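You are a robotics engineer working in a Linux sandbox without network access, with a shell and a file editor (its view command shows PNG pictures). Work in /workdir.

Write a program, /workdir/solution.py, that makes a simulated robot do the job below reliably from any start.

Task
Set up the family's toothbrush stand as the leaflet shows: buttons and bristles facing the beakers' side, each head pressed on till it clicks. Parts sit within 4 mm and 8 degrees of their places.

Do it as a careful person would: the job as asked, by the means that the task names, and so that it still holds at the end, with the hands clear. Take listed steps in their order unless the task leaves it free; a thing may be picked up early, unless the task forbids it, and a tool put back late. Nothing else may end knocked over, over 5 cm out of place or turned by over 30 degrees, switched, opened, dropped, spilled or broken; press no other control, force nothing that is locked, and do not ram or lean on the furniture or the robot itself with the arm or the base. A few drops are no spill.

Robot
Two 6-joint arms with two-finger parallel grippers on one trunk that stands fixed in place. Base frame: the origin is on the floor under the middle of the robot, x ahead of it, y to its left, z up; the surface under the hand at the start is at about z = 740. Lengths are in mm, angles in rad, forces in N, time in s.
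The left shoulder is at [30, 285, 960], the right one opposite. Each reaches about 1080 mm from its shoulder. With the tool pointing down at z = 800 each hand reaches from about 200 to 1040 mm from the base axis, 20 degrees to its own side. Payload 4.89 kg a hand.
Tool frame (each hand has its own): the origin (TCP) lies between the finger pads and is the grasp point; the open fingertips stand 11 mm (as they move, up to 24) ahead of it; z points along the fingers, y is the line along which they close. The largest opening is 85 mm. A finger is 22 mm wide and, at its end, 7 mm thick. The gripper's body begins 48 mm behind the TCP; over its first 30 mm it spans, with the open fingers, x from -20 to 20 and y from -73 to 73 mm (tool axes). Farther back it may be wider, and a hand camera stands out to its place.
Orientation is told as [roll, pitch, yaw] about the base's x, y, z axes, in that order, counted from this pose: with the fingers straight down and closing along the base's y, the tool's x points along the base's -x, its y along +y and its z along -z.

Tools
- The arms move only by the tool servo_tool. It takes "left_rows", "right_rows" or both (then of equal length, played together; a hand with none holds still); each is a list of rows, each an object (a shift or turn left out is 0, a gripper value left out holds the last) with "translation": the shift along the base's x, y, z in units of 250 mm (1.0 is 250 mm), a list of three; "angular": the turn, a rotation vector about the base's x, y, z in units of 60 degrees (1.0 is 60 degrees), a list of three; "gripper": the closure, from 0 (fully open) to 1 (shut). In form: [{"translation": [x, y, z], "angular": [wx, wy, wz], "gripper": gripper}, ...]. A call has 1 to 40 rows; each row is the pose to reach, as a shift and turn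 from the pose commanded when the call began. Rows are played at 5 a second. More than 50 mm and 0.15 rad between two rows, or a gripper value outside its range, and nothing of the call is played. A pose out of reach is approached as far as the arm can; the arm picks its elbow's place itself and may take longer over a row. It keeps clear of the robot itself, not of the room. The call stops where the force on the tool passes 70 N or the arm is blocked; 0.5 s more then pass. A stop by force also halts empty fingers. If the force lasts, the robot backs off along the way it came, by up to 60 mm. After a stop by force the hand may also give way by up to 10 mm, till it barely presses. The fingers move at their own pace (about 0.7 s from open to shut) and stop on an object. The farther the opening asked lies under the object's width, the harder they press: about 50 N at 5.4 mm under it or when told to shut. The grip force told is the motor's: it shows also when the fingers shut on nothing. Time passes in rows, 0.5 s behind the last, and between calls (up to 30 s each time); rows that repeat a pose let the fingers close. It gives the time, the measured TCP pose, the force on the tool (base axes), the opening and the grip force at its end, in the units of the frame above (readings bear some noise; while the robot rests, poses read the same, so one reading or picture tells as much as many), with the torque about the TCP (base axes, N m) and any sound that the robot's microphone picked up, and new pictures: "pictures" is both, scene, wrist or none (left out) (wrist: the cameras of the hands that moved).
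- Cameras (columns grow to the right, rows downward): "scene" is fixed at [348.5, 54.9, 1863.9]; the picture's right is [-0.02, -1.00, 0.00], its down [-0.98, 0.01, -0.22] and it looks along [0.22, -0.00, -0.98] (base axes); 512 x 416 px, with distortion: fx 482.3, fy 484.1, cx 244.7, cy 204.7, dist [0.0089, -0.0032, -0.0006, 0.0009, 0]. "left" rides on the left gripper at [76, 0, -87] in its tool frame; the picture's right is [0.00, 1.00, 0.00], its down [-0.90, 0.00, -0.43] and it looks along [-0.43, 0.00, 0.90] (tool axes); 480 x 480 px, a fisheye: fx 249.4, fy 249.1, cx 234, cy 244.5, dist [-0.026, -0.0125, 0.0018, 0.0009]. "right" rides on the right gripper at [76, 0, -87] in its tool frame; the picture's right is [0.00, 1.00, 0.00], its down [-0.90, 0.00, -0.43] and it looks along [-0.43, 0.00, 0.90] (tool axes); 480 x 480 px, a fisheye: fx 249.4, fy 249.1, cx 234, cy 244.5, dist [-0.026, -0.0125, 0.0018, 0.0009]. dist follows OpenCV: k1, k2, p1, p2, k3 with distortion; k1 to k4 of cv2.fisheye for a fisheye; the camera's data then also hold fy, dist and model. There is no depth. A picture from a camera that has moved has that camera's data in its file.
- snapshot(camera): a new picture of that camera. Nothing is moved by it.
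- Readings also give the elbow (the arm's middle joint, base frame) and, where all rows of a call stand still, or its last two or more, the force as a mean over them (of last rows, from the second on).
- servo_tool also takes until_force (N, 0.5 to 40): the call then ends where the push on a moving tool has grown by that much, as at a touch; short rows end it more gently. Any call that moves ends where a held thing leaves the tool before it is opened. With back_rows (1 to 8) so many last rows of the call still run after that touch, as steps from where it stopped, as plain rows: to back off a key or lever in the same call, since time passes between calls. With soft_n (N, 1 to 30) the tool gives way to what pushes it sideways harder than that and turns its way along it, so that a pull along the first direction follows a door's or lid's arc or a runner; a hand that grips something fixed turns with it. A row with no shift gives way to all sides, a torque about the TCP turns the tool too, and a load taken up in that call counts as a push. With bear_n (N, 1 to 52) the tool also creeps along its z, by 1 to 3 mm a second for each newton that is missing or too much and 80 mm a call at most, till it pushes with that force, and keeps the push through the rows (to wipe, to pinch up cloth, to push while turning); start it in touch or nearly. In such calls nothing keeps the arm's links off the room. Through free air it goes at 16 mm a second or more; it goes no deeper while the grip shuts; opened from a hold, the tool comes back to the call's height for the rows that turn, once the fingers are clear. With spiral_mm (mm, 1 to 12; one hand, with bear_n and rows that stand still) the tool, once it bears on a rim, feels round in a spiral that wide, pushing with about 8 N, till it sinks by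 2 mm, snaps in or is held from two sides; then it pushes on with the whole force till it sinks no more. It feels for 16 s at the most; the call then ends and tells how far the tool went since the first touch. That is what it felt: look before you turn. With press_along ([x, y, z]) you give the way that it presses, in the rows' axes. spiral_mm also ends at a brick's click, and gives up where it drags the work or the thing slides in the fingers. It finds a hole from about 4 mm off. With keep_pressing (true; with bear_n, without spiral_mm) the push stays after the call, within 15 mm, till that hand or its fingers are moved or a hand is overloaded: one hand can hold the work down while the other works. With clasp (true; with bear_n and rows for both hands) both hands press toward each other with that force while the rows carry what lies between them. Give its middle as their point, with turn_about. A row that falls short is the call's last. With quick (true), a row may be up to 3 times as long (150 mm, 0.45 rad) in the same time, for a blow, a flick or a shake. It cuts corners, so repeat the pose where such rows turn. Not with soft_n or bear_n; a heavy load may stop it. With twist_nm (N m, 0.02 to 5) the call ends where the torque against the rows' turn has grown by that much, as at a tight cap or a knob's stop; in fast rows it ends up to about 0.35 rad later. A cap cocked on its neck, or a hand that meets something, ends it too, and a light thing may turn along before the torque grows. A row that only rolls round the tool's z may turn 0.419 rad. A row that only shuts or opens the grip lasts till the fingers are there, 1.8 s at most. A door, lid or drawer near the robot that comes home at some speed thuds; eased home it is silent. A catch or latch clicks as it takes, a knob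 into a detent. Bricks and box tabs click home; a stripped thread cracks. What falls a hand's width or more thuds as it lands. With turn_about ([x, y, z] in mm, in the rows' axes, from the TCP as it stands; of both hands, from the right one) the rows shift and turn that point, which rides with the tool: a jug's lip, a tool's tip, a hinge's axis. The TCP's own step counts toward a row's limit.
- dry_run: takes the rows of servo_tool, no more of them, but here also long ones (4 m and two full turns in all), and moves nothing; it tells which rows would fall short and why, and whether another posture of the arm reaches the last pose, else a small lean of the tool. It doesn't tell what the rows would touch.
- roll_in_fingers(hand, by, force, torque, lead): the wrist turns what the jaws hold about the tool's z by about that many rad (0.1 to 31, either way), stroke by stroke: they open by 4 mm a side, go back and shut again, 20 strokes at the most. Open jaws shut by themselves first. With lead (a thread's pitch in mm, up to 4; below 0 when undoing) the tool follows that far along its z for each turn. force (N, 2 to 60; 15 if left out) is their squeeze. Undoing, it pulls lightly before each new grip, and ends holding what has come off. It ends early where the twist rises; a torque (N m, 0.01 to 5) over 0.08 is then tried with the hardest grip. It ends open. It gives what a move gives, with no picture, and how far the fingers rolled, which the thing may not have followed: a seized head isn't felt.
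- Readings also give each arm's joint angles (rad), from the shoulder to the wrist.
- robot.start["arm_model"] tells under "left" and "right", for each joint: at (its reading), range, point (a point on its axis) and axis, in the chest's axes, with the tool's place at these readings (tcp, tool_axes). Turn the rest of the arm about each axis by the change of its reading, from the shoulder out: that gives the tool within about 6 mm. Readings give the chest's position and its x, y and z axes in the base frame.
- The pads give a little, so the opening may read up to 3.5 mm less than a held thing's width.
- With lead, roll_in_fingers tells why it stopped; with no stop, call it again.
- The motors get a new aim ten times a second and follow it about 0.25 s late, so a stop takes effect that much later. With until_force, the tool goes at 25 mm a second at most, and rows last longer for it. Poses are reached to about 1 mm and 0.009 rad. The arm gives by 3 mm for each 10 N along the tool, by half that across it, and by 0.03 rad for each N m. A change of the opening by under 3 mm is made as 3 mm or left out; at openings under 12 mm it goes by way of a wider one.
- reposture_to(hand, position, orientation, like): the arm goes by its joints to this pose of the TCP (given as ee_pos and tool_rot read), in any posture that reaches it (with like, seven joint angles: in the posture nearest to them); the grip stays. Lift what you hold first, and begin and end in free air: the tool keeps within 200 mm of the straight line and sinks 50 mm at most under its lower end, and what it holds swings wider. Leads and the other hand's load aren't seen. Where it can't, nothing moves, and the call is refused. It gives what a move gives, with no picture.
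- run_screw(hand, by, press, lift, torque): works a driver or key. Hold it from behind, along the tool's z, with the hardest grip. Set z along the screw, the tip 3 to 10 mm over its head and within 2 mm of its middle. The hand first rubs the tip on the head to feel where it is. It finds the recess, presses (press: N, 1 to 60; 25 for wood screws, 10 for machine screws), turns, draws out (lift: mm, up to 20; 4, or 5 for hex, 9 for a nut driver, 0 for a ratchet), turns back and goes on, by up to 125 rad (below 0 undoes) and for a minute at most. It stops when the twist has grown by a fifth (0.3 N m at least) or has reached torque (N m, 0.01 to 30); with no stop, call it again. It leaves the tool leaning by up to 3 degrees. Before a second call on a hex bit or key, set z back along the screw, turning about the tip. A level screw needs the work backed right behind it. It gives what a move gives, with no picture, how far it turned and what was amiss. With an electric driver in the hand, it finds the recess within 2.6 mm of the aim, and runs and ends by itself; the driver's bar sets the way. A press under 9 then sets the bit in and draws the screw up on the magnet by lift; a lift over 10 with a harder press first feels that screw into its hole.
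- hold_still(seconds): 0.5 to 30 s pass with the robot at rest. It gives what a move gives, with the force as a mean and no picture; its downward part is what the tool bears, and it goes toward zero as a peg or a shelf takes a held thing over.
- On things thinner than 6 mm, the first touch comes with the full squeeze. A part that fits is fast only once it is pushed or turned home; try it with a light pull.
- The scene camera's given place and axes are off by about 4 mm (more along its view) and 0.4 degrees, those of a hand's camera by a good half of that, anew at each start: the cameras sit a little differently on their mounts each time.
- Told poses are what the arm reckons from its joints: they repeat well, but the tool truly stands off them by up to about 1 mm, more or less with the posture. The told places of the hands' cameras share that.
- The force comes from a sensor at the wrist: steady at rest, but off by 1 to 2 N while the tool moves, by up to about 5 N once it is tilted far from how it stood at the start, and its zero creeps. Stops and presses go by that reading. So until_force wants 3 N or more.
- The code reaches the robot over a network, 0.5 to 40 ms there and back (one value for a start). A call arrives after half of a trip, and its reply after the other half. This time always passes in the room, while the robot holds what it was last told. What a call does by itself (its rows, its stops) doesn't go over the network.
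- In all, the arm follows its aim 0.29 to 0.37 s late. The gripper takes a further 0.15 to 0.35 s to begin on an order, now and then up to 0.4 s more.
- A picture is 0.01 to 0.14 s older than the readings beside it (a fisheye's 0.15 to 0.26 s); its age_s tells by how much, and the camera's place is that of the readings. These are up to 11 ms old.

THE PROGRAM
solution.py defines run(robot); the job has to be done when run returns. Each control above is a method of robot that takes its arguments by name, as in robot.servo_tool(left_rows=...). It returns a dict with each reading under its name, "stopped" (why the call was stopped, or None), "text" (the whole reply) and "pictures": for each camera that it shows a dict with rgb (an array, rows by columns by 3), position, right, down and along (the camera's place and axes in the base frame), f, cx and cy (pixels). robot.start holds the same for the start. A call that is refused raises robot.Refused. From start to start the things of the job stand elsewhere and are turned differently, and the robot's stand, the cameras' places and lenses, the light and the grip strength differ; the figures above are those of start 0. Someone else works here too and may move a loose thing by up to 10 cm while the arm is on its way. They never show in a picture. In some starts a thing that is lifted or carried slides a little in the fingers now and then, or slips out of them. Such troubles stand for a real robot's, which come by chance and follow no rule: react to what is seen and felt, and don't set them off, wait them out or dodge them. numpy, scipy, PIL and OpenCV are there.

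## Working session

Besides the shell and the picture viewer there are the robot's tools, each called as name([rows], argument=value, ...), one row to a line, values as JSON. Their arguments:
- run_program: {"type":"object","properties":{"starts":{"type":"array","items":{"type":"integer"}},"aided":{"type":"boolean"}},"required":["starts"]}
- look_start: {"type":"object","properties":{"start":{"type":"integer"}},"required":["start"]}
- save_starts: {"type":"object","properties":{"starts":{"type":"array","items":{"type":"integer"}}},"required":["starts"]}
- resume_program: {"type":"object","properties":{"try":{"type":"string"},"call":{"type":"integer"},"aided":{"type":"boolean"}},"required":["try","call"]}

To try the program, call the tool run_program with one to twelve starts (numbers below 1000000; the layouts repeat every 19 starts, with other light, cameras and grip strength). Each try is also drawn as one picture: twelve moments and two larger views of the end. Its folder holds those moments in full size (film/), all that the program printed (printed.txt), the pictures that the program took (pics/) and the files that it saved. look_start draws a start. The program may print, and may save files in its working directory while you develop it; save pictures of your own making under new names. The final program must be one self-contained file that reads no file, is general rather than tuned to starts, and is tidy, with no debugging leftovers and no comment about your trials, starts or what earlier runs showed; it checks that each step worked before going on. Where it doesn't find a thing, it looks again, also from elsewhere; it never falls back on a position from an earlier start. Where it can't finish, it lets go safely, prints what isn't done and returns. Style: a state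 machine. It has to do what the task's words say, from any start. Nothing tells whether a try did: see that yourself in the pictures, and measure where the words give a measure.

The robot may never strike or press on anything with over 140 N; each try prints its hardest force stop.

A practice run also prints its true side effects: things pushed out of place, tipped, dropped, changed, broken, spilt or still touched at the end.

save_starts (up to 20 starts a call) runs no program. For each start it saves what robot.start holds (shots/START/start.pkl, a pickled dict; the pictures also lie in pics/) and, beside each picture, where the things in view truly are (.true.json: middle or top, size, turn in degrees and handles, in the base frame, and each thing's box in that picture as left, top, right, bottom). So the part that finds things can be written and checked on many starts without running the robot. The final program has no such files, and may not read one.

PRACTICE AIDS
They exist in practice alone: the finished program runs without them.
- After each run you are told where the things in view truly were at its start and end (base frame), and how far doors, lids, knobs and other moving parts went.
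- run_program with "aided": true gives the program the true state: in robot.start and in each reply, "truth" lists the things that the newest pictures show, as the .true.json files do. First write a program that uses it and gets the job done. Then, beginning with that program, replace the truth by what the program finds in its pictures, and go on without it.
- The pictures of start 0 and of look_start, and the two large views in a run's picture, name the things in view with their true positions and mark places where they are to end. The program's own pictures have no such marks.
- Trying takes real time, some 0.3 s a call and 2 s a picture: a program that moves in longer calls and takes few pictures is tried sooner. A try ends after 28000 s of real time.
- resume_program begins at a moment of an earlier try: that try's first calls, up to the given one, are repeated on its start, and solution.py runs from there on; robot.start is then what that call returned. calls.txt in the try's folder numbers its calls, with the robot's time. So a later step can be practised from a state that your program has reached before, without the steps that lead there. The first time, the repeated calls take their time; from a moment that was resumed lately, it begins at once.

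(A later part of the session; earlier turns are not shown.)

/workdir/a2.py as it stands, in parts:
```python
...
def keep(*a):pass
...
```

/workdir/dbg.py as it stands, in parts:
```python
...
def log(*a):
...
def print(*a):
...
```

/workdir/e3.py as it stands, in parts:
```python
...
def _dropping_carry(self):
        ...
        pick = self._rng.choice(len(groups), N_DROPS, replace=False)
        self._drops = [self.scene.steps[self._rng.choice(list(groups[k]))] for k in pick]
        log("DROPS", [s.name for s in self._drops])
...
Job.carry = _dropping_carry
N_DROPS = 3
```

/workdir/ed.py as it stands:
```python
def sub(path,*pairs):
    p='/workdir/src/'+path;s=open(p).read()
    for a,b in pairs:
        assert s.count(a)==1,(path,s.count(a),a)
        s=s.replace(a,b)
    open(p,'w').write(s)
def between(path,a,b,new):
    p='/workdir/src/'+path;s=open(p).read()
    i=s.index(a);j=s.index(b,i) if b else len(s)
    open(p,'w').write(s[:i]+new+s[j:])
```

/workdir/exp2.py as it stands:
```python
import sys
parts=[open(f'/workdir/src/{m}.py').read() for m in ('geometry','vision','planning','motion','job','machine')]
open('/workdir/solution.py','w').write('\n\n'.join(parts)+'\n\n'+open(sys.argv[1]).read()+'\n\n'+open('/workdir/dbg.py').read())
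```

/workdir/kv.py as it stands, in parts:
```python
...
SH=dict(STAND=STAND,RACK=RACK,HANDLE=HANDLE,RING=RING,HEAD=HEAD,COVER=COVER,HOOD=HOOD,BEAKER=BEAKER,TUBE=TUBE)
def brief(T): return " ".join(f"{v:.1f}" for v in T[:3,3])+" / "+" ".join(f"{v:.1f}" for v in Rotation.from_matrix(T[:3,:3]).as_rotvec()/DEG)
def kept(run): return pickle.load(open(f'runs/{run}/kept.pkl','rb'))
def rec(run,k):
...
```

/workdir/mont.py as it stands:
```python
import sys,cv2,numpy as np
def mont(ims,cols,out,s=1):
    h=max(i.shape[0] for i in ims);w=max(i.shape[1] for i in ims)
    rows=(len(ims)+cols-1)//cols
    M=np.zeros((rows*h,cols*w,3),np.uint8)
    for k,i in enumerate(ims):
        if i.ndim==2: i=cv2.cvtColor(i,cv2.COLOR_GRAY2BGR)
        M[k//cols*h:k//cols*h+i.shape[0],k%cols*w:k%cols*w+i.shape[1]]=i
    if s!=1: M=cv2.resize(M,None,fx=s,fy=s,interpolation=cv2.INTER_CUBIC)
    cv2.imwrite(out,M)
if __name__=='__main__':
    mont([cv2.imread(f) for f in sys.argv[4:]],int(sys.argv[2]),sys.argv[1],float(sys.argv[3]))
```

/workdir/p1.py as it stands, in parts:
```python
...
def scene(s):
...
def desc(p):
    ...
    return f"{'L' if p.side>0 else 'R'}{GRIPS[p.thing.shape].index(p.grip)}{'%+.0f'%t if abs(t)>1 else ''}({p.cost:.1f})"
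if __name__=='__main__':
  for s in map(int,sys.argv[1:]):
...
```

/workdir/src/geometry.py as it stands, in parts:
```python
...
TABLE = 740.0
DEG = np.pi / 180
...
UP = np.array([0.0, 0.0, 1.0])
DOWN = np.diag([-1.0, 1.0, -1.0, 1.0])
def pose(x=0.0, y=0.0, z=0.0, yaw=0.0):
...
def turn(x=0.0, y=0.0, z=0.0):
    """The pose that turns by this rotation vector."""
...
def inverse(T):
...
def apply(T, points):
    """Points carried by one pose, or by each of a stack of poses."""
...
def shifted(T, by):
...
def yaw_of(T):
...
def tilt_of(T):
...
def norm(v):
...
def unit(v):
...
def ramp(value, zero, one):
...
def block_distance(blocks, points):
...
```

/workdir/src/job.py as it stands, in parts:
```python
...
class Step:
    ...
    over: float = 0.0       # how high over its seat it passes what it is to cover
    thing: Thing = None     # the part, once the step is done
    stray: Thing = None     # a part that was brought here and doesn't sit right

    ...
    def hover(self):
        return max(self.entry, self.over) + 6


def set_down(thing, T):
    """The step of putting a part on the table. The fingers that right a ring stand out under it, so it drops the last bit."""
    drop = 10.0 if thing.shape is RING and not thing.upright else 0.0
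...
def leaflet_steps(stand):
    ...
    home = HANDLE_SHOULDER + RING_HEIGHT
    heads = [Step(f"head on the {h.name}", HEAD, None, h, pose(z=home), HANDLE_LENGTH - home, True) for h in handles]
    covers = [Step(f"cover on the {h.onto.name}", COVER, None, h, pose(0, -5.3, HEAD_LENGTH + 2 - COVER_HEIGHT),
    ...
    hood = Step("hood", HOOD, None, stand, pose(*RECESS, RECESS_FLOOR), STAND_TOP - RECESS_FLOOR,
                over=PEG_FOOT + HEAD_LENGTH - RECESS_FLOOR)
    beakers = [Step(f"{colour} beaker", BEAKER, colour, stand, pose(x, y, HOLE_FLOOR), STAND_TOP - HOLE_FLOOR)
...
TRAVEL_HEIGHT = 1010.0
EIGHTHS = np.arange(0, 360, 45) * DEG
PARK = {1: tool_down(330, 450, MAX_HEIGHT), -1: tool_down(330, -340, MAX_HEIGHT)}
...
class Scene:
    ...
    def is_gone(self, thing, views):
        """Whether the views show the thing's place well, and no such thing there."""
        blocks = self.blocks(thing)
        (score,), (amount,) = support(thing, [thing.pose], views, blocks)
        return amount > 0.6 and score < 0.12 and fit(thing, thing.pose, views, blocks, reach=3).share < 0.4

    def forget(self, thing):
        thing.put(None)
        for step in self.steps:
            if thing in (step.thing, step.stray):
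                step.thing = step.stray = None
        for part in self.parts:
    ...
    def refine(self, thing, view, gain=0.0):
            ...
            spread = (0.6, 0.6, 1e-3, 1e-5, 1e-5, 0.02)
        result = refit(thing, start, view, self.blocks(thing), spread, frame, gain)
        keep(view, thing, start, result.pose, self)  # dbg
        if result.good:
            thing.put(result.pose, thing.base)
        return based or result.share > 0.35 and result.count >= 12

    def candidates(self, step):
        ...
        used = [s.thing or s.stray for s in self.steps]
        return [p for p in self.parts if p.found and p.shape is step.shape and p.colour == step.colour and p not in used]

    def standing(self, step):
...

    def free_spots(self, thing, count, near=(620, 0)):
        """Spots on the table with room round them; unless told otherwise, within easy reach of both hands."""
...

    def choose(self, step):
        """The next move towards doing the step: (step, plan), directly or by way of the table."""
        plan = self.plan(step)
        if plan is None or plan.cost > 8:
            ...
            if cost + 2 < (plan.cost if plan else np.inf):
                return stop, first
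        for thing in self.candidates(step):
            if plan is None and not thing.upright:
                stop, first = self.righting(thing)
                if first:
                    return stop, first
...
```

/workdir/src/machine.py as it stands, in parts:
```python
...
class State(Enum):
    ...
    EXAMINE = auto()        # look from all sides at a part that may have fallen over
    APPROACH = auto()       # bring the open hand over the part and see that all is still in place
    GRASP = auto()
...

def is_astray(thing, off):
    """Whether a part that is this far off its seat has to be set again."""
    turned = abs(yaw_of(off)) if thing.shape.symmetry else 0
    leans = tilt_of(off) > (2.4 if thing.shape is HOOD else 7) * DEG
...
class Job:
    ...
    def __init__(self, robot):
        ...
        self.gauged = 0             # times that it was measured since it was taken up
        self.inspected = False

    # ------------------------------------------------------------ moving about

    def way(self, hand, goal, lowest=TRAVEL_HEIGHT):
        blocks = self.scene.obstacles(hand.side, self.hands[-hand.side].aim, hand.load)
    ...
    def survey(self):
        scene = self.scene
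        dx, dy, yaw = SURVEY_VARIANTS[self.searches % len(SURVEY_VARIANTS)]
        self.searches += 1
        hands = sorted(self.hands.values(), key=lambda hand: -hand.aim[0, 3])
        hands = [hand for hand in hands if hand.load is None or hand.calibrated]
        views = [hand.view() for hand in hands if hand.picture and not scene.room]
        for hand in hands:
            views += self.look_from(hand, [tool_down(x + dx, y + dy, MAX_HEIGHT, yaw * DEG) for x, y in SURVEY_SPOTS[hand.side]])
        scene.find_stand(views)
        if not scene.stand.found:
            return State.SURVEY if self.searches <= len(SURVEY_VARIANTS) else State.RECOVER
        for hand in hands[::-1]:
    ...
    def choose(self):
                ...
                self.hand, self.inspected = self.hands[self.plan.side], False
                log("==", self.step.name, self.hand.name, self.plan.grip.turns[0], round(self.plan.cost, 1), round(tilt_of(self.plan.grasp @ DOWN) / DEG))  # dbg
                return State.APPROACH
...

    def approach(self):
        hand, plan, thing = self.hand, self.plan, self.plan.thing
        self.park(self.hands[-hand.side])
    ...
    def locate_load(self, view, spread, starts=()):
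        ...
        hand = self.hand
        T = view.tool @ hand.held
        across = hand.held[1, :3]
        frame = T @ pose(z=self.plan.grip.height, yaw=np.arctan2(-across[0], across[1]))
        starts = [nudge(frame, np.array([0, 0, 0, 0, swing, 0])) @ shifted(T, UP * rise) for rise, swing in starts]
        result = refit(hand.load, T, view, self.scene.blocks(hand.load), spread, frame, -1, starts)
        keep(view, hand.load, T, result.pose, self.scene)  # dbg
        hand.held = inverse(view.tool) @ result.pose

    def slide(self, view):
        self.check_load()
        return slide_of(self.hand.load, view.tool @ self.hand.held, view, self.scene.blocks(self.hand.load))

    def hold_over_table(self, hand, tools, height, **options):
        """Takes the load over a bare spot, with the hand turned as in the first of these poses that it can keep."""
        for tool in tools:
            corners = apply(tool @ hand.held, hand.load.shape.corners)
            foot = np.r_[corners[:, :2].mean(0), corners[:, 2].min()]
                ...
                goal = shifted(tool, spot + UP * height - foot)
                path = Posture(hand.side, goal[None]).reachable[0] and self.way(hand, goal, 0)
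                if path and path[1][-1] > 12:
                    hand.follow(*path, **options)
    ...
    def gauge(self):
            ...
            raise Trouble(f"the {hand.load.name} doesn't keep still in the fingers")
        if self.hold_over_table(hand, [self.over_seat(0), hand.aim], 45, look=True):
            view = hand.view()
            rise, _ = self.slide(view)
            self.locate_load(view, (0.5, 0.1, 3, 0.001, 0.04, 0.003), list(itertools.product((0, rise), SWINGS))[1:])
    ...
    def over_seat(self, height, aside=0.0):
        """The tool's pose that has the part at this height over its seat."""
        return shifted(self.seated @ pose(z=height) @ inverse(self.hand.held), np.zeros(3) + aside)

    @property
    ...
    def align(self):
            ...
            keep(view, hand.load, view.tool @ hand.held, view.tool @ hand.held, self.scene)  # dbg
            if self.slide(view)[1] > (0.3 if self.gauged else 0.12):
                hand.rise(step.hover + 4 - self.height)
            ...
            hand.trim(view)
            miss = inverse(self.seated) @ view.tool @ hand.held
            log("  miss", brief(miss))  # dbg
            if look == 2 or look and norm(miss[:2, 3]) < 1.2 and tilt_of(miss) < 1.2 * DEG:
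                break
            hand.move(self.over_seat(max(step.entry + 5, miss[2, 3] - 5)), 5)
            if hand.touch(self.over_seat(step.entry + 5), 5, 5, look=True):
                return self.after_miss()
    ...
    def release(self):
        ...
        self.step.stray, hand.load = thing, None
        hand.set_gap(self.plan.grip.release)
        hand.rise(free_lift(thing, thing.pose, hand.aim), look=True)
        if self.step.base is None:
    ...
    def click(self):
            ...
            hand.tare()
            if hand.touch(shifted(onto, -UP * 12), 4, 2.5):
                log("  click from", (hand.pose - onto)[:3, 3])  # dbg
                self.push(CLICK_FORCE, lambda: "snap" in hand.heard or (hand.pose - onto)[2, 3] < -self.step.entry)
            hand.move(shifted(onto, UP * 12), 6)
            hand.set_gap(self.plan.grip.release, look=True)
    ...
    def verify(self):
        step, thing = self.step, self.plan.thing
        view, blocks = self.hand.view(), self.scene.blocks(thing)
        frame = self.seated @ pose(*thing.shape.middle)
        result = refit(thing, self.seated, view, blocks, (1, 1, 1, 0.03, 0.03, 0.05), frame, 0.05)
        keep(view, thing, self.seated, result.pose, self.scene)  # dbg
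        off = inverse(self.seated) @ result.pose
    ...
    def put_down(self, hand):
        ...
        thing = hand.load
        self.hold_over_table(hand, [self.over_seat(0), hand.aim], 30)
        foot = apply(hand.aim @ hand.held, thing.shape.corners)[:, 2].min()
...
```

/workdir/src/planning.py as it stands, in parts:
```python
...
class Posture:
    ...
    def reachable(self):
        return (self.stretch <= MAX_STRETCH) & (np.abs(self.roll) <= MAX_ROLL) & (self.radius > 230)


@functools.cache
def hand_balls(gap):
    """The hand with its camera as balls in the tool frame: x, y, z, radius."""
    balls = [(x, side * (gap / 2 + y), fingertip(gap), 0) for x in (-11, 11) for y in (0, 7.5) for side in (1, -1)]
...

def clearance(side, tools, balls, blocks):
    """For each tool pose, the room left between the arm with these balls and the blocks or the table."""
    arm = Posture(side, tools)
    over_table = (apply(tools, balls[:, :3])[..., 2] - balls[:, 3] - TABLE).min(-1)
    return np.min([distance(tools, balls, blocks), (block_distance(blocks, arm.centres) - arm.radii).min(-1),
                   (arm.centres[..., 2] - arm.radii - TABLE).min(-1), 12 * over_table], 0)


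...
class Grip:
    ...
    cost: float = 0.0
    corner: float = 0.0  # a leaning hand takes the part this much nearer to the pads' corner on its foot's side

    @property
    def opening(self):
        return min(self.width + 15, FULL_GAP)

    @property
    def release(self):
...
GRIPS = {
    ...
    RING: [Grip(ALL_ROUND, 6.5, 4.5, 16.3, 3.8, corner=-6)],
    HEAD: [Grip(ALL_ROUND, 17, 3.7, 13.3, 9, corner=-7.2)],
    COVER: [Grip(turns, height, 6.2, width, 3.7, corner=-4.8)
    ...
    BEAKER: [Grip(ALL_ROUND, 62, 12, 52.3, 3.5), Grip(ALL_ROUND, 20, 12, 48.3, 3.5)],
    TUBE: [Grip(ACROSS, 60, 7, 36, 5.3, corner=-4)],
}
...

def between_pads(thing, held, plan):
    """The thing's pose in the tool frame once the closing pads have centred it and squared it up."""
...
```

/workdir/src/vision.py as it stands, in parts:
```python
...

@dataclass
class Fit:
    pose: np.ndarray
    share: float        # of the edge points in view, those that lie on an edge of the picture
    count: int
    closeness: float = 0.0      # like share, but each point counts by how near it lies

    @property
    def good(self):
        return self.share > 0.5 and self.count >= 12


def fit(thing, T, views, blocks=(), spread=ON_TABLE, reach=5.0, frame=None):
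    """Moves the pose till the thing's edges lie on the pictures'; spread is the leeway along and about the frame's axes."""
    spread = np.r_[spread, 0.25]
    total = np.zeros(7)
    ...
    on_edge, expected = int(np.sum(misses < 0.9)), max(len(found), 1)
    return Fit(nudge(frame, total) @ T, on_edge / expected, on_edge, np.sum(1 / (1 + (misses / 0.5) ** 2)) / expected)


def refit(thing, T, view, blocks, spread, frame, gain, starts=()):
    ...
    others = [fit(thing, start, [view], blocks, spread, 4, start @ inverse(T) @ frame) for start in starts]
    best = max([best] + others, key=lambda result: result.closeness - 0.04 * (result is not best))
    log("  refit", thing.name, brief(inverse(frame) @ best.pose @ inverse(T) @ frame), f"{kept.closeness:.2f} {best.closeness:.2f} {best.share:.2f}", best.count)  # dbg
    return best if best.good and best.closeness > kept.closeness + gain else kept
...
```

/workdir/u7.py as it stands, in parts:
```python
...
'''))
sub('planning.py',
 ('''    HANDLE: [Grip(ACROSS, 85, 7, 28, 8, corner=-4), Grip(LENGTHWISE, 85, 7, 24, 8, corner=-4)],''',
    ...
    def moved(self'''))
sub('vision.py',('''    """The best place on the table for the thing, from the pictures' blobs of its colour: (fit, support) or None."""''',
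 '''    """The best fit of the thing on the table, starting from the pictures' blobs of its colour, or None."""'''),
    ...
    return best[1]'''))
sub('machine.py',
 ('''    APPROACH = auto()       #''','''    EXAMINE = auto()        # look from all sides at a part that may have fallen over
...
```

View /workdir/runs/020_start13/pics/000_scene.png

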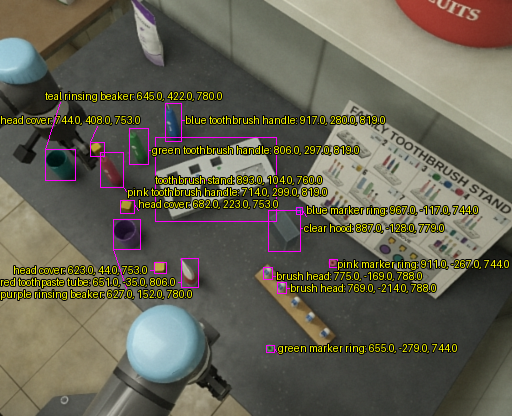

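```bash
cd /workdir && cp -r src src_017 && cat > u8.py <<'EOF'
from ed import *
# ---- vision: rank alternative poses by how much of them is borne out, not only by the share
sub('vision.py',
('''    closeness: float = 0.0      # like share, but each point counts by how near it lies
''','''    closeness: float = 0.0      # like share, but each point counts by how near it lies
    in_view: int = 1
'''),
('''    return Fit(nudge(frame, total) @ T, on_edge / expected, on_edge, np.sum(1 / (1 + (misses / 0.5) ** 2)) / expected)
''','''    closeness = np.sum(1 / (1 + (misses / 0.5) ** 2)) / expected
    return Fit(nudge(frame, total) @ T, on_edge / expected, on_edge, closeness, expected)
'''),
('''    best = max([best] + others, key=lambda result: result.closeness - 0.04 * (result is not best))
''','''    most = max(result.in_view for result in [best] + others)
    best = max([best] + others, key=lambda result: 2 * result.closeness * result.in_view / (result.in_view + most)
               - 0.04 * (result is not best))
'''))
# ---- planning
sub('planning.py',
('''def clearance(side, tools, balls, blocks):
    """For each tool pose, the room left between the arm with these balls and the blocks or the table."""
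    arm = Posture(side, tools)
    over_table = (apply(tools, balls[:, :3])[..., 2] - balls[:, 3] - TABLE).min(-1)
    return np.min([distance(tools, balls, blocks), (block_distance(blocks, arm.centres) - arm.radii).min(-1),
                   (arm.centres[..., 2] - arm.radii - TABLE).min(-1), 12 * over_table], 0)
''','''def over_table(tools, balls):
    return (apply(tools, balls[:, :3])[..., 2] - balls[:, 3] - TABLE).min(-1)


def clearance(side, tools, balls, blocks):
    """For each tool pose, the room left between the arm with these balls and the blocks or the table."""
    return np.min([distance(tools, balls, blocks), 12 * over_table(tools, balls), Posture(side, tools).room(blocks)], 0)
'''),
('''        return (self.stretch <= MAX_STRETCH) & (np.abs(self.roll) <= MAX_ROLL) & (self.radius > 230)
''','''        return (self.stretch <= MAX_STRETCH) & (np.abs(self.roll) <= MAX_ROLL) & (self.radius > 230)

    def room(self, blocks):
        """What is left between the arm's links and the blocks or the table."""
        return (np.minimum(block_distance(blocks, self.centres), self.centres[..., 2] - TABLE) - self.radii).min(-1)
'''),
('''    corner: float = 0.0  # a leaning hand takes the part this much nearer to the pads' corner on its foot's side

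    @property
    def opening(self):
        return min(self.width + 15, FULL_GAP)
''','''    corner: float = 0.0  # a leaning hand takes the part this much nearer to the pads' corner on its foot's side
    slack: float = 15.0  # how much wider than the part the fingers open over the table

    @property
    def opening(self):
        return min(self.width + self.slack, FULL_GAP)
'''),
('Grip(ALL_ROUND, 17, 3.7, 13.3, 9, corner=-7.2)','Grip(ALL_ROUND, 17, 3.7, 13.3, 9, corner=-7.2, slack=22)'),
('Grip(ACROSS, 60, 7, 36, 5.3, corner=-4)','Grip(ACROSS, 60, 7, 36, 5.3, corner=-4, slack=25)'),
('''def between_pads(thing, held, plan):''','''@dataclass
class Stroke:
    """The shut fingertips go down at the start and slide a thing over the table."""
    cost: float
    side: int
    thing: Thing
    start: np.ndarray   # the tool in the thing's frame
    shift: np.ndarray   # of the tool

    @property
    def key(self):
        return self.side, self.thing, round(np.arctan2(self.shift[1], self.shift[0]))


def between_pads(thing, held, plan):'''))
sub('job.py',
('''        result = refit(thing, start, view, self.blocks(thing), spread, frame, gain)
        keep(view, thing, start, result.pose, self)  # dbg
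        if result.good:
            thing.put(result.pose, thing.base)
        return based or result.share > 0.35 and result.count >= 12
''','''        blocks = self.blocks(thing)
        result = refit(thing, start, view, blocks, spread, frame, gain)
        if thing is self.stand and result.share < 0.75:
            result = refit(thing, start, view, blocks, spread, frame, gain, [fit(thing, start, [view], blocks, reach=12).pose])
        keep(view, thing, start, result.pose, self)  # dbg
        if result.good:
            thing.put(result.pose, thing.base)
        return based or result.share > (0.42 if thing is self.stand else 0.35) and result.count >= 12
'''),
('''    def choose(self, step):
        """The next move towards doing the step: (step, plan), directly or by way of the table."""
''','''    def _lane_is_free(self, thing, shift):
        """Whether the thing can slide that way without meeting another or nearing the table's edge."""
        points = np.vstack([apply(T, list(itertools.product(*[np.linspace(-half, half, int(half / 5) + 2) for half in size[:3]])))
                            for T, size in thing.blocks()])
        others = self.blocks(thing, *[part for part in self.parts if part.base not in (None, self.rack) and thing is self.stand])
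        room = block_distance(others, points + np.linspace(0, 1, 12)[:, None, None] * shift).min(1)
        return room.min() > min(room[0], 5) - 1 and self.room.on_table(points + shift, 30).all()

    def _strokes(self, thing, starts, shift, extra):
        """The strokes that can be made from these tool poses, the best one for each hand."""
        for side in (1, -1):
            blocks = self.obstacles(side, PARK[-side], thing)
            cost = np.max([pose_cost(side, shifted(starts, shift * k), 60, 0, blocks, []) for k in np.linspace(0, 1, 5)], 0)
            if np.isfinite(cost).any():
                yield Stroke(cost.min() + extra, side, thing, inverse(thing.pose) @ starts[cost.argmin()], shift)

    def _first_stroke(self, strokes):
        for stroke in sorted(strokes, key=self._rank):
            side, start = stroke.side, stroke.thing.pose @ stroke.start
            if route(side, PARK[side], shifted(start, UP * 30), hand_balls(0), self.obstacles(side, PARK[-side]), TRAVEL_HEIGHT):
                return stroke
        return None

    def freeing(self, thing):
        """A stroke that slides a part which no grip can take out into the open, or None."""
        corners, balls = apply(thing.pose, thing.shape.corners), hand_balls(0)
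        middle = apply(thing.pose, thing.shape.middle)
        tools = np.array([tool_down(*middle[:2], TABLE, yaw) @ turn(y=lean * DEG) for yaw in EIGHTHS for lean in (0, 25, -25, 45, -45)])
        tools[:, 2, 3] += corners[:, 2].min() + 3 - TABLE - over_table(tools, balls)
        tools[:, :2, 3] -= fingertip(0) * tools[:, :2, 2]
        tools = np.vstack([tools, shifted(tools, UP * (RACK_TOP + 1))][:1 + (np.ptp(corners[:, 2]) > RACK_TOP + 10)])
        backs = np.arange(130, 0, -4.0)
        strokes = []
        for way in [pose(yaw=angle)[:3, 0] for angle in np.arange(0, 360, 22.5) * DEG]:
            lengths = [length for length in (50, 90, 140) if self._lane_is_free(thing, way * length)]
            if lengths:
                ends = [block_distance(self.blocks(thing), corners + way * length).min() for length in lengths]
                costs = [6 * ramp(room, 80, 10) + length / 100 + norm((middle + way * length)[:2] - HANDY) / 100
                         for room, length in zip(ends, lengths)]
                behind = np.array([shifted(tools, -way * back) for back in backs])
                apart = np.cumprod(distance(behind, balls, thing.blocks()) > 4, 0).sum(0)
                starts = behind[apart - 1, np.arange(len(tools))][(apart > 0) & (apart < len(backs))]
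                if len(starts):
                    strokes += self._strokes(thing, starts, way * (lengths[np.argmin(costs)] + 6), min(costs))
        return self._first_stroke(strokes)

    def placing_costs(self, T):
        """How awkward each step's placing would be with the stand at T."""
        trial = Scene()
        trial.room = self.room
        trial.stand.put(T)
        costs = []
        for step in trial.steps:
            step.thing = next(part for part in trial.parts if not part.found and step.takes(part))
            step.thing.put(step.goal, step.base)
            costs.append(min(grip.cost + table.min() for side in (1, -1) for grip, table in
                             zip(GRIPS[step.shape], trial._costs(side, step.thing, step.goal, step.base, False, step.hover))))
        return np.minimum(costs, 30)

    def drawing_near(self):
        """A stroke in a beaker's hole that brings the stand's far places within reach; None if they all are."""
        stand = self.stand
        now = self.placing_costs(stand.pose)
        log("placing costs", now)  # dbg
        holes = [step.goal @ pose(z=STAND_TOP - HOLE_FLOOR - 14) for step in self.open_steps if step.shape is BEAKER and not step.stray]
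        strokes = []
        for angle in np.arange(112.5, 250, 22.5) * DEG if now.max() > 12 and holes else ():
            way = pose(yaw=angle)[:3, 0]
            gain = self._lane_is_free(stand, way * MAX_PULL) and np.sum(now - self.placing_costs(shifted(stand.pose, way * MAX_PULL)))
            for hole in holes if gain > 5 else ():
                lever = abs(np.cross((hole - stand.pose)[:3, 3], way)[2])
                starts = np.array([tool_down(*hole[:3, 3] + UP * fingertip(0), angle + yaw) for yaw in (0, np.pi)])
                strokes += self._strokes(stand, starts, way * (MAX_PULL + HOLE_PLAY), lever / 30 - gain)
        return self._first_stroke(strokes)

    def choose(self, step):
        """The next move towards doing the step: (step, plan), directly or by way of the table."""
'''),
('''                    return stop, first
        return step, plan
''','''                    return stop, first
        for thing in self.candidates(step):
            plan = plan or thing.base is None and self.freeing(thing)
        return step, plan
'''),
('''    def free_spots(self, thing, count, near=(620, 0)):''','''    def free_spots(self, thing, count, near=HANDY):'''),
('''EIGHTHS = ''','''HANDY = (620.0, 0.0)        # within easy reach of both hands
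MAX_PULL = 40.0             # the stand may be drawn this far from its place
HOLE_PLAY = 13.4            # of the shut fingertips in a beaker's hole
EIGHTHS = '''),
('''        return [p for p in self.parts if p.found and p.shape is step.shape and p.colour == step.colour and p not in used]
''','''        return [part for part in self.parts if part.found and step.takes(part) and part not in used]
'''),
('''        return max(self.entry, self.over) + 6
''','''        return max(self.entry, self.over) + 6

    def takes(self, part):
        return part.shape is self.shape and part.colour == self.colour
'''))
EOF
python u8.py && cat > g4.py <<'EOF'
from p1 import *
for s in map(int,sys.argv[1:]):
    sc=scene(s);t0=time.time();c=sc.placing_costs(sc.stand.pose);print(s,c.max().round(1),c.argmax(),round(time.time()-t0,1),end=' | ')
    if c.max()>12:
        k=sc.drawing_near();print(k and (k.cost,k.side,k.start[:3,3],k.shift),round(time.time()-t0,1))
        sc.stand.put(shifted(sc.stand.pose,unit(k.shift)*MAX_PULL));print(sc.placing_costs(sc.stand.pose))
        o=[]
        for st in sc.steps:
            txt=''
            for k in range(3):
                st2,p=sc.choose(st)
                if p is None: txt+=' NONE!!';th=sc.candidates(st)[0];th.put(st.goal,st.base);st.thing=th;break
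                txt+=desc(p);p.thing.put(st2.goal@pose(yaw=p.spin),st2.base)
                if st2 is st: st.thing=p.thing;break
                txt+='>>'
            o.append(st.thing.name.split()[-1][:2]+':'+txt)
        print(' '.join(o))
EOF
python g4.py $(seq 0 18)
```

```text
0 2.2 13 2.3 | 1 2.2 13 2.3 | 2 2.2 13 1.5 | 3 2.2 13 1.7 | 4 2.4 13 2.2 | 5 2.7 13 1.6 | 6 2.2 13 1.8 | 7 2.3 13 2.1 | 8 2.7 13 1.8 | 9 2.2 13 2.2 | 10 2.2 13 1.8 | 11 2.2 13 1.5 | 12 2.2 13 2.3 | 13 30.0 17 0.9 | placing costs [ 0.    1.86  3.1   0.    0.    0.71  0.    0.18  4.06  0.    0.2   1.54  2.33  6.17  1.61  0.6   0.5  30.  ]
(np.float64(-30.919814469623148), 1, array([-28.  , -30.  ,  39.92]), array([-53.4,   0. ,   0. ])) 9.2
[0.   1.86 1.86 0.   0.   0.35 0.   0.   1.17 0.   0.   1.   1.47 4.61 1.06 0.6  0.5  6.98]
ha:L0(0.1) ha:L0+20(3.0) ha:L0+20(3.0) ri:R0+20(2.1) ri:R0-20(8.0) ri:L0+10(1.0) he:L0+10(1.7) he:L0+20(2.5) he:L0+30(4.2) co:L0(0.2) co:L0(0.5) co:L1+10(1.8) he:R0+20(2.9) he:R0+30(6.5) ho:R1+30(5.6) be:L0+10(1.1) be:L0+10(1.0) tu:R1+50(11.2)
14 2.4 13 1.9 | 15 2.2 13 1.7 | 16 2.5 13 2.1 | 17 2.2 13 2.2 | 18 2.2 13 2.0 | 
```

```bash
cd /workdir && cat > u9.py <<'EOF'
from ed import *
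sub('machine.py',
('''    APPROACH = auto() ''','''    SLIDE = auto()          # slide a part out of a tight spot, or the stand within reach
    APPROACH = auto() '''),
('''        self.inspected = False

    # ---''','''        self.inspected = False
        self.weighed = None         # where the stand was when its places were last found to be within reach
        self.drawn = False          # whether it has been drawn nearer

    # ---'''),
('''        scene = self.scene
        for step in scene.open_steps:
            if step.base is None or self.tries[step] >= MAX_TRIES:
                continue
''','''        scene = self.scene
        if not self.drawn and (self.weighed is None or norm((scene.stand.pose - self.weighed)[:2, 3]) > 10):
            self.plan = scene.drawing_near()
            if self.plan:
                self.hand = self.hands[self.plan.side]
                return State.SLIDE
            self.weighed = scene.stand.pose
        for step in scene.open_steps:
            if step.base is None or self.tries[step] >= MAX_TRIES or any(earlier.thing is None for earlier in step.after):
                continue
'''),
('''                log("==", self.step.name''','''                if isinstance(self.plan, Stroke):
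                    return State.SLIDE
                log("==", self.step.name'''),
('''    def approach(self):
''','''    def slide(self):
        hand, thing, shift = self.hand, self.plan.thing, self.plan.shift
        log("== slide", thing.name, hand.name, round(self.plan.cost, 1), shift, round(tilt_of(thing.pose @ self.plan.start @ DOWN) / DEG))  # dbg
        self.park(self.hands[-hand.side])
        hand.set_gap(0)
        self.travel(hand, shifted(thing.pose @ self.plan.start, UP * 30), look=True)
        view = hand.view()
        self.check_round(thing, view)
        if thing is self.scene.stand and not self.scene.refine(thing, view):
            raise Trouble("the stand can't be made out")
        start = thing.pose @ self.plan.start
        if hand.touch(start, 4, 4):
            thing.doubtful = True
            raise Trouble(f"the fingertips meet something on their way down to the {thing.name}")
        self.drawn |= thing is self.scene.stand
        hand.touch(shifted(start, shift), 15 if thing is self.scene.stand else 5, 5)
        log("  slid", (hand.pose - start)[:3, 3], hand.force)  # dbg
        hand.move(shifted(hand.aim, -6 * unit(shift)), 4)
        if thing is not self.scene.stand:
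            self.scene.forget(thing)
        hand.rise(80)
        return State.SURVEY

    def approach(self):
'''),
('''    def slide(self, view):
        self.check_load()''','''    def slippage(self, view):
        self.check_load()'''),
('rise, _ = self.slide(view)','rise, _ = self.slippage(view)'),
('if self.slide(view)[1] >','if self.slippage(view)[1] >'),
('''                path = Posture(hand.side, goal[None]).reachable[0] and self.way(hand, goal, 0)
''','''                arm = Posture(hand.side, np.array([goal, shifted(goal, -UP * drop)]))
                path = arm.reachable.all() and arm.room(self.scene.blocks()).min() > 3 and self.way(hand, goal, 0)
'''),
('''    def hold_over_table(self, hand, tools, height, **options):
        """Takes the load over a bare spot, with the hand turned as in the first of these poses that it can keep."""
        for tool in tools:
''','''    def hold_over_table(self, hand, height, drop, **options):
        """Takes the load to this height over a bare spot where the arm can go down by the drop; upright if it can."""
        for tool in (self.over_seat(0), hand.aim, tool_down(0, 0, 0, yaw_of(hand.aim @ DOWN))):
'''),
('self.hold_over_table(hand, [self.over_seat(0), hand.aim], 45, look=True)','self.hold_over_table(hand, 45, 0, look=True)'),
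('self.hold_over_table(hand, [self.over_seat(0), hand.aim], 30)','self.hold_over_table(hand, 30, 35)'),
('''        return shifted(self.seated @ pose(z=height) @ inverse(self.hand.held), np.zeros(3) + aside)
''','''        return shifted(self.seated @ inverse(self.hand.held), UP * height + aside)
'''),
('''        self.check_load()
        goal = within_reach(''','''        self.check_load()
        arm = Posture(hand.side, self.over_seat(0)[None])
        if arm.room(self.scene.blocks())[0] < 0 or arm.stretch[0] > MAX_STRETCH + 8:
            self.mishaps += 2
            raise Trouble(f"the arm can't set the {hand.load.name} down as it sits in the fingers")
        goal = within_reach('''),
('''            miss = inverse(self.seated) @ view.tool @ hand.held
            log("  miss", brief(miss))  # dbg
            if look == 2 or look and norm(miss[:2, 3]) < 1.2 and tilt_of(miss) < 1.2 * DEG:
                break
            hand.move(self.over_seat(max(step.entry + 5, miss[2, 3] - 5)), 5)
''','''            T = view.tool @ hand.held
            miss = (T - self.seated)[:3, 3]
            log("  miss", brief(inverse(self.seated) @ T))  # dbg
            if look == 2 or look and norm(miss[:2]) < 1.2 and tilt_of(inverse(self.seated) @ T) < 1.2 * DEG:
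                break
            hand.move(self.over_seat(max(step.entry + 5, miss[2] - 5)), 5)
'''),
('''        hand.set_gap(self.plan.grip.release)
        hand.rise(free_lift''','''        hand.set_gap(self.plan.grip.release if self.step.base else self.plan.grip.opening)
        hand.rise(free_lift'''),
('''            if hand.touch(shifted(onto, -UP * 12), 4, 2.5):
                log("  click from", (hand.pose - onto)[:3, 3])  # dbg
                self.push(CLICK_FORCE, lambda: "snap" in hand.heard or (hand.pose - onto)[2, 3] < -self.step.entry)
''','''            if not hand.touch(shifted(onto, -UP * 16), 4, 2.5):
                self.scene.forget(head)
                raise Trouble(f"the {self.step.name} has not stayed in its place")
            log("  click from", (hand.pose - onto)[:3, 3])  # dbg
            self.push(CLICK_FORCE, lambda: "snap" in hand.heard or (hand.pose - onto)[2, 3] < -self.step.entry)
'''),
('''        view, blocks = self.hand.view(), self.scene.blocks(thing)
        frame = self.seated @ pose(*thing.shape.middle)
        result = refit(thing, self.seated, view, blocks, (1, 1, 1, 0.03, 0.03, 0.05), frame, 0.05)
''','''        view = self.hand.view()
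        if step.base is self.scene.stand:
            self.scene.refine(step.base, view)
        blocks, frame = self.scene.blocks(thing), self.seated @ pose(*thing.shape.middle)
        starts = [self.seated @ perch for perch in PERCHES if thing.shape is HOOD]
        result = refit(thing, self.seated, view, blocks, (1, 1, 1, 0.03, 0.03, 0.05), frame, 0.05, starts)
'''),
('''

def is_astray''','''# the hood with an end, a side or all of its foot on the rim of the recess
PERCHES = [pose(x, y, 3.5) @ turn(y * 5 * DEG, -x * 2.7 * DEG) for x, y in ((2, 0), (-2, 0), (0, 2), (0, -2))] + [pose(z=7)]


def is_astray'''))
sub('job.py',
('''    thing: Thing = None     # the part, once''','''    after: tuple = ()       # steps that can't be made up for once this one is done
    thing: Thing = None     # the part, once'''),
('''                over=PEG_FOOT + HEAD_LENGTH - RECESS_FLOOR)''','''                over=PEG_FOOT + HEAD_LENGTH - RECESS_FLOOR, after=tuple(spares))'''),
('''pose(z=home), HANDLE_LENGTH - home, True) for h in handles]''','''pose(z=home), HANDLE_LENGTH - home, True, after=(ring,))
             for h, ring in zip(handles, rings)]'''))
EOF
python u9.py && python build.py && cat > g5.py <<'EOF'
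from kv import *
# hood verifies of all earlier runs with the stand refined and the perched starts
for d in sorted(glob.glob('runs/01[2457]_start*')):
    run=d[5:]
    try: K=kept(run)
    except: continue
    L=open(d+'/log.txt').read().splitlines()
    calls=[int(L[i].split(']')[0][1:]) for i in range(1,len(L)) if ' verify ' in L[i] and 'refit hood' in L[i-1]]
    for c in calls:
        k=[k for k in K if k['call']==c and k['name']=='hood'][-1]
        if 'eye' not in k: continue
        v,t,b=rec(run,k)
        st=[T for nn,s,cc,T,me in k['things'] if nn=='stand'][0];S=Thing('s',STAND,None,st)
        others=list(k['room'])+[bb for n,s,cc,T,me in k['things'] if n!='stand' for bb in Thing(n,SH[s],cc,T).blocks()]
        import dev; dev.log=lambda *a:0; dev.__dict__['brief']=lambda T:''
        st0=pose(*st[:2,3],TABLE,yaw_of(st));sp=(3,3,1,1e-4,1e-4,.02)
        r=refit(S,st0,v,others,sp,st0,-1)
        if r.share<.75: r=refit(S,st0,v,others,sp,st0,-1,[fit(S,st0,[v],others,reach=12).pose])
        seated=r.pose@inverse(st)@k['before']
        b=[bb for n,s,cc,T,me in k['things'] if n!='hood' for bb in Thing(n,SH[s],cc,r.pose@inverse(st)@T).blocks()]
        fr=seated@pose(*HOOD.middle);sp=(1,1,1,.03,.03,.05)
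        k0=fit(t,seated,[v],b,np.full(6,1e-6),1.5);f0=fit(t,seated,[v],b,sp,4,fr)
        ps=[fit(t,seated@p,[v],b,sp,4,seated@p@pose(*HOOD.middle)) for p in PERCHES]
        res=refit(t,seated,v,b,sp,fr,.05,[seated@p for p in PERCHES]);off=inverse(seated)@res.pose
        print(run,c,f'{r.share:.2f} | {k0.closeness:.2f} {f0.closeness:.2f} |',*[f'{p.closeness:.2f}' for p in ps],'|',brief(off),f'{res.share:.2f}','ASTRAY' if is_astray(t,off) else '')
EOF
python g5.py
```

```text
2272 linesTraceback (most recent call last):
  File "/workdir/g5.py", line 7, in <module>
    L=open(d+'/log.txt').read().splitlines()
      ~~~~^^^^^^^^^^^^^^
FileNotFoundError: [Errno 2] No such file or directory: 'runs/012_start0/log.txt'
```

```bash
cd /workdir && sed -i "s/01\[2457\]_start/01[457]_start/" g5.py && python g5.py
```

```text
014_start2 517 0.95 | 0.37 0.76 | 0.76 0.64 0.29 0.25 0.74 | 1.1 -1.1 -1.6 / -0.4 0.4 0.2 0.96 
014_start3 531 0.95 | 0.32 0.77 | 0.55 0.75 0.24 0.31 0.75 | -0.3 0.2 -1.7 / -0.4 -0.1 0.1 0.93 
014_start4 737 0.88 | 0.43 0.60 | 0.63 0.42 0.31 0.22 0.64 | 2.1 -1.2 3.0 / -1.1 -4.2 0.7 0.81 ASTRAY
014_start5 454 0.92 | 0.64 0.68 | 0.67 0.49 0.28 0.26 0.64 | 0.0 -0.0 -0.0 / -0.0 -0.0 -0.0 0.84 
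014_start6 657 1.00 | 0.30 0.73 | 0.73 0.76 0.21 0.20 0.74 | -1.8 -0.4 4.0 / 0.1 5.6 -0.5 0.88 ASTRAY
014_start6 681 0.95 | 0.44 0.78 | 0.76 0.56 0.30 0.33 0.73 | 0.9 0.8 -1.0 / 0.2 -0.1 0.1 0.94 
014_start7 570 0.92 | 0.75 0.75 | 0.75 0.61 0.27 0.27 0.76 | -0.0 0.0 0.0 / 0.0 0.0 -0.0 0.91 
014_start9 335 0.98 | 0.46 0.61 | 0.51 0.71 0.28 0.32 0.76 | -4.0 -1.1 3.1 / -0.8 4.5 0.4 0.96 ASTRAY
015_start11 370 0.95 | 0.37 0.75 | 0.61 0.73 0.33 0.23 0.73 | -0.2 -0.5 -1.1 / 0.3 -0.4 -0.2 0.90 
015_start12 327 0.98 | 0.55 0.78 | 0.66 0.78 0.27 0.29 0.75 | -0.8 -0.8 -1.8 / -0.3 -0.2 -0.1 0.95 
015_start14 317 0.98 | 0.70 0.75 | 0.73 0.55 0.25 0.23 0.74 | 1.2 -0.6 -1.1 / -0.5 -0.7 -0.4 0.91 
015_start15 319 0.99 | 0.35 0.78 | 0.74 0.60 0.26 0.25 0.58 | 0.6 -0.9 -1.1 / -0.2 -0.6 0.1 0.93 
015_start16 319 0.99 | 0.52 0.73 | 0.72 0.66 0.27 0.32 0.72 | 1.0 0.1 -2.3 / -0.2 0.3 -0.3 0.93 
015_start17 356 0.92 | 0.47 0.71 | 0.64 0.69 0.33 0.25 0.67 | -1.9 -0.1 -2.1 / 0.2 0.2 0.1 0.93 
015_start18 347 0.94 | 0.65 0.78 | 0.75 0.55 0.28 0.22 0.75 | 1.2 0.2 -1.2 / 0.1 0.2 -0.1 0.90 
017_start1 512 0.96 | 0.65 0.76 | 0.77 0.55 0.34 0.28 0.78 | 1.1 -0.6 -2.1 / -0.4 -0.5 -0.1 0.93 
017_start2 668 0.97 | 0.60 0.71 | 0.75 0.52 0.29 0.23 0.73 | -0.8 -1.1 -3.7 / -0.7 1.2 -0.1 0.90 
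017_start3 537 0.94 | 0.52 0.70 | 0.65 0.55 0.23 0.30 0.69 | 0.9 0.7 -1.5 / 0.2 0.4 0.1 0.86 
017_start6 526 0.97 | 0.55 0.79 | 0.78 0.46 0.29 0.24 0.76 | 5.7 -0.2 1.7 / -0.0 -5.7 -0.2 0.94 ASTRAY
017_start7 414 0.97 | 0.51 0.70 | 0.76 0.56 0.24 0.27 0.73 | 0.1 0.1 -0.4 / -0.2 0.4 -0.2 0.94 
```

```bash
cd /workdir && cat > g6.py <<'EOF'
from p1 import *
import dev; dev.log=lambda *a:0
rng=np.random.default_rng(int(sys.argv[1]));n=0;res=collections.Counter()
while n<int(sys.argv[2]):
    s=rng.integers(19);sc=scene(s);k=rng.integers(18)
    for st in sc.steps[:k]:
        th=sc.candidates(st)[0];th.put(st.goal,st.base);st.thing=th
    st=sc.steps[k];c=sc.candidates(st);th=c[0]
    for o in c[1:]: o.put(None)
    near=rng.choice([t for t in sc.known if t is not th and t.base is None]+[sc.stand]*8)
    rest=th.shape.rests[rng.integers(len(th.shape.rests))]
    for _ in range(300):
        T=pose(*near.pose[:2,3]+rng.normal(0,110,2),TABLE,rng.uniform(0,6.3))@rest
        d=block_distance(sc.blocks(th),load_balls(th,T)[:,:3]).min()
        if 1<d<25: break
    else: continue
    th.put(T);n+=1;t0=time.time();txt=''
    for it in range(4):
        st2,p=sc.choose(st)
        if isinstance(p,Stroke):
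            txt+=f'slide({p.cost:.0f},{norm(p.shift):.0f}) ';th.put(shifted(th.pose,p.shift))
        else:
            txt+='NONE' if not p else 'grip';break
    res[' '.join(w.split('(')[0] for w in txt.split())]+=1
    if txt!='grip': print(s,th.name,'by',near.name,round(float(d)),T[:2,3].round(),txt,round(time.time()-t0),flush=True)
print(res)
EOF
(timeout 560 python g6.py 1 40 > /tmp/a.txt 2>&1 & timeout 560 python g6.py 2 40 > /tmp/b.txt 2>&1; wait); cat /tmp/a.txt /tmp/b.txt
```

```text
13 head by stand 3 [756. 169.] slide(8,146) grip 4
13 green ring by stand 15 [874.  11.] slide(9,146) grip 2
0 head by stand 2 [699.  73.] slide(8,146) grip 5
8 cover by stand 6 [704. 268.] slide(13,146) grip 2
3 pink handle by stand 14 [913.  -1.] slide(8,56) grip 2
17 blue ring by stand 9 [458. -59.] NONE 1
14 head by cover 5 [569. 488.] slide(6,146) grip 3
10 head by purple beaker 20 [698. 517.] slide(8,146) grip 2
1 cover by stand 3 [490.  -2.] NONE 0
3 green ring by cover 16 [841.  38.] NONE 1
14 purple beaker by tube 4 [ 712. -119.] slide(9,96) grip 5
6 green handle by stand 18 [776. 124.] slide(9,56) NONE 3
13 hood by stand 4 [1025.  139.] NONE 1
15 tube by stand 8 [933. -14.] slide(7,146) slide(5,56) grip 6
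6 green ring by hood 19 [ 753. -227.] NONE 1
2 hood by stand 10 [929.  97.] slide(9,96) slide(19,56) NONE 4
Counter({'grip': 24, 'slide grip': 8, 'NONE': 5, 'slide NONE': 1, 'slide slide grip': 1, 'slide slide NONE': 1})
15 blue ring by rack 20 [ 965. -247.] slide(12,96) grip 1
12 teal beaker by stand 17 [691. -16.] slide(9,56) NONE 3
10 head by stand 17 [945.  82.] NONE 1
15 green ring by stand 10 [653.  57.] slide(8,56) slide(9,56) slide(8,56) slide(9,56)  5
15 head by stand 1 [663.  30.] NONE 2
4 head by cover 3 [735. 343.] slide(10,146) grip 2
16 hood by stand 9 [987. -27.] slide(14,96) slide(9,56) NONE 3
3 cover by stand 22 [921.  23.] slide(10,96) slide(7,56) NONE 4
12 head by stand 4 [ 629. -149.] slide(6,146) grip 2
7 purple beaker by stand 5 [751.   3.] slide(8,146) grip 9
11 cover by stand 12 [785. 131.] slide(13,56) grip 2
3 pink ring by hood 15 [ 602. -286.] slide(7,56) grip 2
4 head by purple beaker 5 [572.  -3.] slide(8,56) grip 4
8 blue handle by teal beaker 7 [729. 460.] slide(13,56) grip 3
Counter({'grip': 26, 'slide grip': 8, 'NONE': 2, 'slide slide NONE': 2, 'slide NONE': 1, 'slide slide slide slide': 1})
```

```bash
cd /workdir && cat > g7.py <<'EOF'
from p1 import *
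import dev; dev.log=lambda *a:0
def cases(seed,N):
  rng=np.random.default_rng(seed);n=0
  while n<N:
    s=rng.integers(19);sc=scene(s);k=rng.integers(18)
    for st in sc.steps[:k]:
        th=sc.candidates(st)[0];th.put(st.goal,st.base);st.thing=th
    st=sc.steps[k];c=sc.candidates(st);th=c[0]
    for o in c[1:]: o.put(None)
    near=rng.choice([t for t in sc.known if t is not th and t.base is None]+[sc.stand]*8)
    rest=th.shape.rests[rng.integers(len(th.shape.rests))]
    for _ in range(300):
        T=pose(*near.pose[:2,3]+rng.normal(0,110,2),TABLE,rng.uniform(0,6.3))@rest
        d=block_distance(sc.blocks(th),load_balls(th,T)[:,:3]).min()
        if 1<d<25: break
    else: continue
    th.put(T);n+=1
    yield s,sc,st,th
def draw(sc,th):
    c=apply(th.pose,th.shape.middle);g=np.arange(-200,200,1.6)
    P=np.stack(np.meshgrid(c[0]-g,c[1]-g,[0],indexing='ij'),-1)[:,:,0].astype(float);im=np.zeros(P.shape,np.uint8)
    for z,v in ((745,70),(765,120),(800,180),(880,255)):
        P[...,2]=z;im[block_distance(sc.blocks(th),P)<0]=v
    P[...,2]=c[2];im[block_distance(th.blocks(),P)<0]=(0,0,255);return im
if __name__=='__main__':
  ims=[]
  want=[(17,458),(1,490),(3,841),(6,776),(6,753),(12,691),(10,945),(15,653),(15,663),(3,921),(16,987),(2,929)]
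  for seed in (1,2):
    for s,sc,st,th in cases(seed,40):
        if (s,round(th.pose[0,3])) in want:
            im=draw(sc,th);cv2.putText(im,f'{s} {th.name} {th.pose[0,3]:.0f}',(3,14),0,.45,(0,255,0));ims.append(im)
  mont(ims,4,'v/a.png')
EOF
python g7.py
```

```text
(no output)
```

View /workdir/v/a.png

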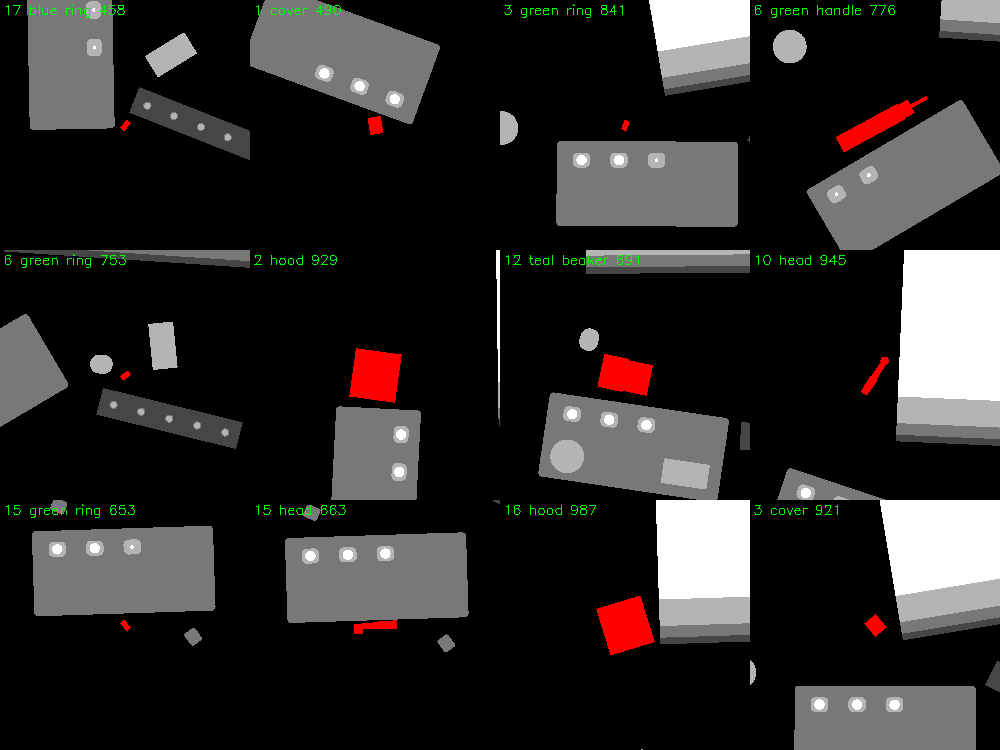

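```bash
cd /workdir && cat > u10.py <<'EOF'
from ed import *
between('job.py','    def freeing(self, thing):','    def placing_costs','''    def freeing(self, thing):
        """A stroke that slides a part which no grip can take out into the open, or None."""
        corners, middle = apply(thing.pose, thing.shape.corners), apply(thing.pose, thing.shape.middle)
        square, balls = yaw_of(self.stand.pose), hand_balls(0)
        tools = np.array([tool_down(*middle, square + yaw) @ turn(y=lean * DEG) @ pose(z=-fingertip(0))
                          for yaw in EIGHTHS for lean in (0, 25, -25, 45, -45)])
        tools[:, 2, 3] += corners[:, 2].min() + 3 - TABLE - over_table(tools, balls)
        if np.ptp(corners[:, 2]) > RACK_TOP + 10:
            tools = np.vstack([tools, shifted(tools, UP * (RACK_TOP + 1))])

        def tightness(shift):
            room = block_distance(self.blocks(thing), corners + shift).min()
            return 6 * ramp(room, 80, 0) + norm((middle + shift)[:2] - HANDY) / 100

        strokes = []
        for way in [pose(yaw=square + angle)[:3, 0] for angle in np.arange(0, 360, 15) * DEG]:
            shifts = [way * length for length in (50, 90, 140, 200)
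                      if tightness(way * length) < tightness(0) - 0.4 and self._lane_is_free(thing, way * length)]
            if shifts:
                behind = np.array([shifted(tools, -way * back) for back in np.arange(130, 0, -4)])
                apart = np.cumprod(distance(behind, balls, thing.blocks()) > 4, 0).sum(0)
                starts = behind[apart - 1, np.arange(len(tools))][(apart > 0) & (apart < len(behind))]
                for shift in shifts if len(starts) else ():
                    strokes += self._strokes(thing, starts, shift + 6 * way, tightness(shift) + norm(shift) / 100)
        return self._first_stroke(strokes)

''')
EOF
python u10.py; (timeout 560 python g6.py 1 40 > /tmp/a.txt 2>&1 & timeout 560 python g6.py 2 40 > /tmp/b.txt 2>&1; wait); grep -hE "NONE|Error|line" /tmp/a.txt /tmp/b.txt; python exp2.py e3.py; sed -i 's/^N_DROPS = 3/N_DROPS = 3/; s/self._drops = \[self.scene.steps\[self._rng.choice(list(groups\[k\]))\] for k in pick\]/self._drops = [] if self.drawn else [self.scene.steps[self._rng.choice(list(groups[k]))] for k in pick]/' e3.py; python exp2.py e3.py; grep -c "if self.drawn else" solution.py
```

```text
17 blue ring by stand 9 [458. -59.] NONE 1
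3 green ring by cover 16 [841.  38.] NONE 3
13 hood by stand 4 [1025.  139.] NONE 2
15 tube by stand 8 [933. -14.] slide(6,146) NONE 3
6 green ring by hood 19 [ 753. -227.] NONE 0
2 hood by stand 10 [929.  97.] slide(9,96) slide(14,56) NONE 5
Counter({'grip': 24, 'slide grip': 10, 'NONE': 4, 'slide NONE': 1, 'slide slide NONE': 1})
12 teal beaker by stand 17 [691. -16.] NONE 5
15 head by stand 1 [663.  30.] NONE 2
16 hood by stand 9 [987. -27.] slide(9,96) NONE 2
3 cover by stand 22 [921.  23.] slide(10,96) slide(8,56) NONE 3
Counter({'grip': 26, 'slide grip': 8, 'NONE': 2, 'slide slide slide slide': 1, 'slide NONE': 1, 'slide slide NONE': 1, 'slide slide slide grip': 1})
1
```

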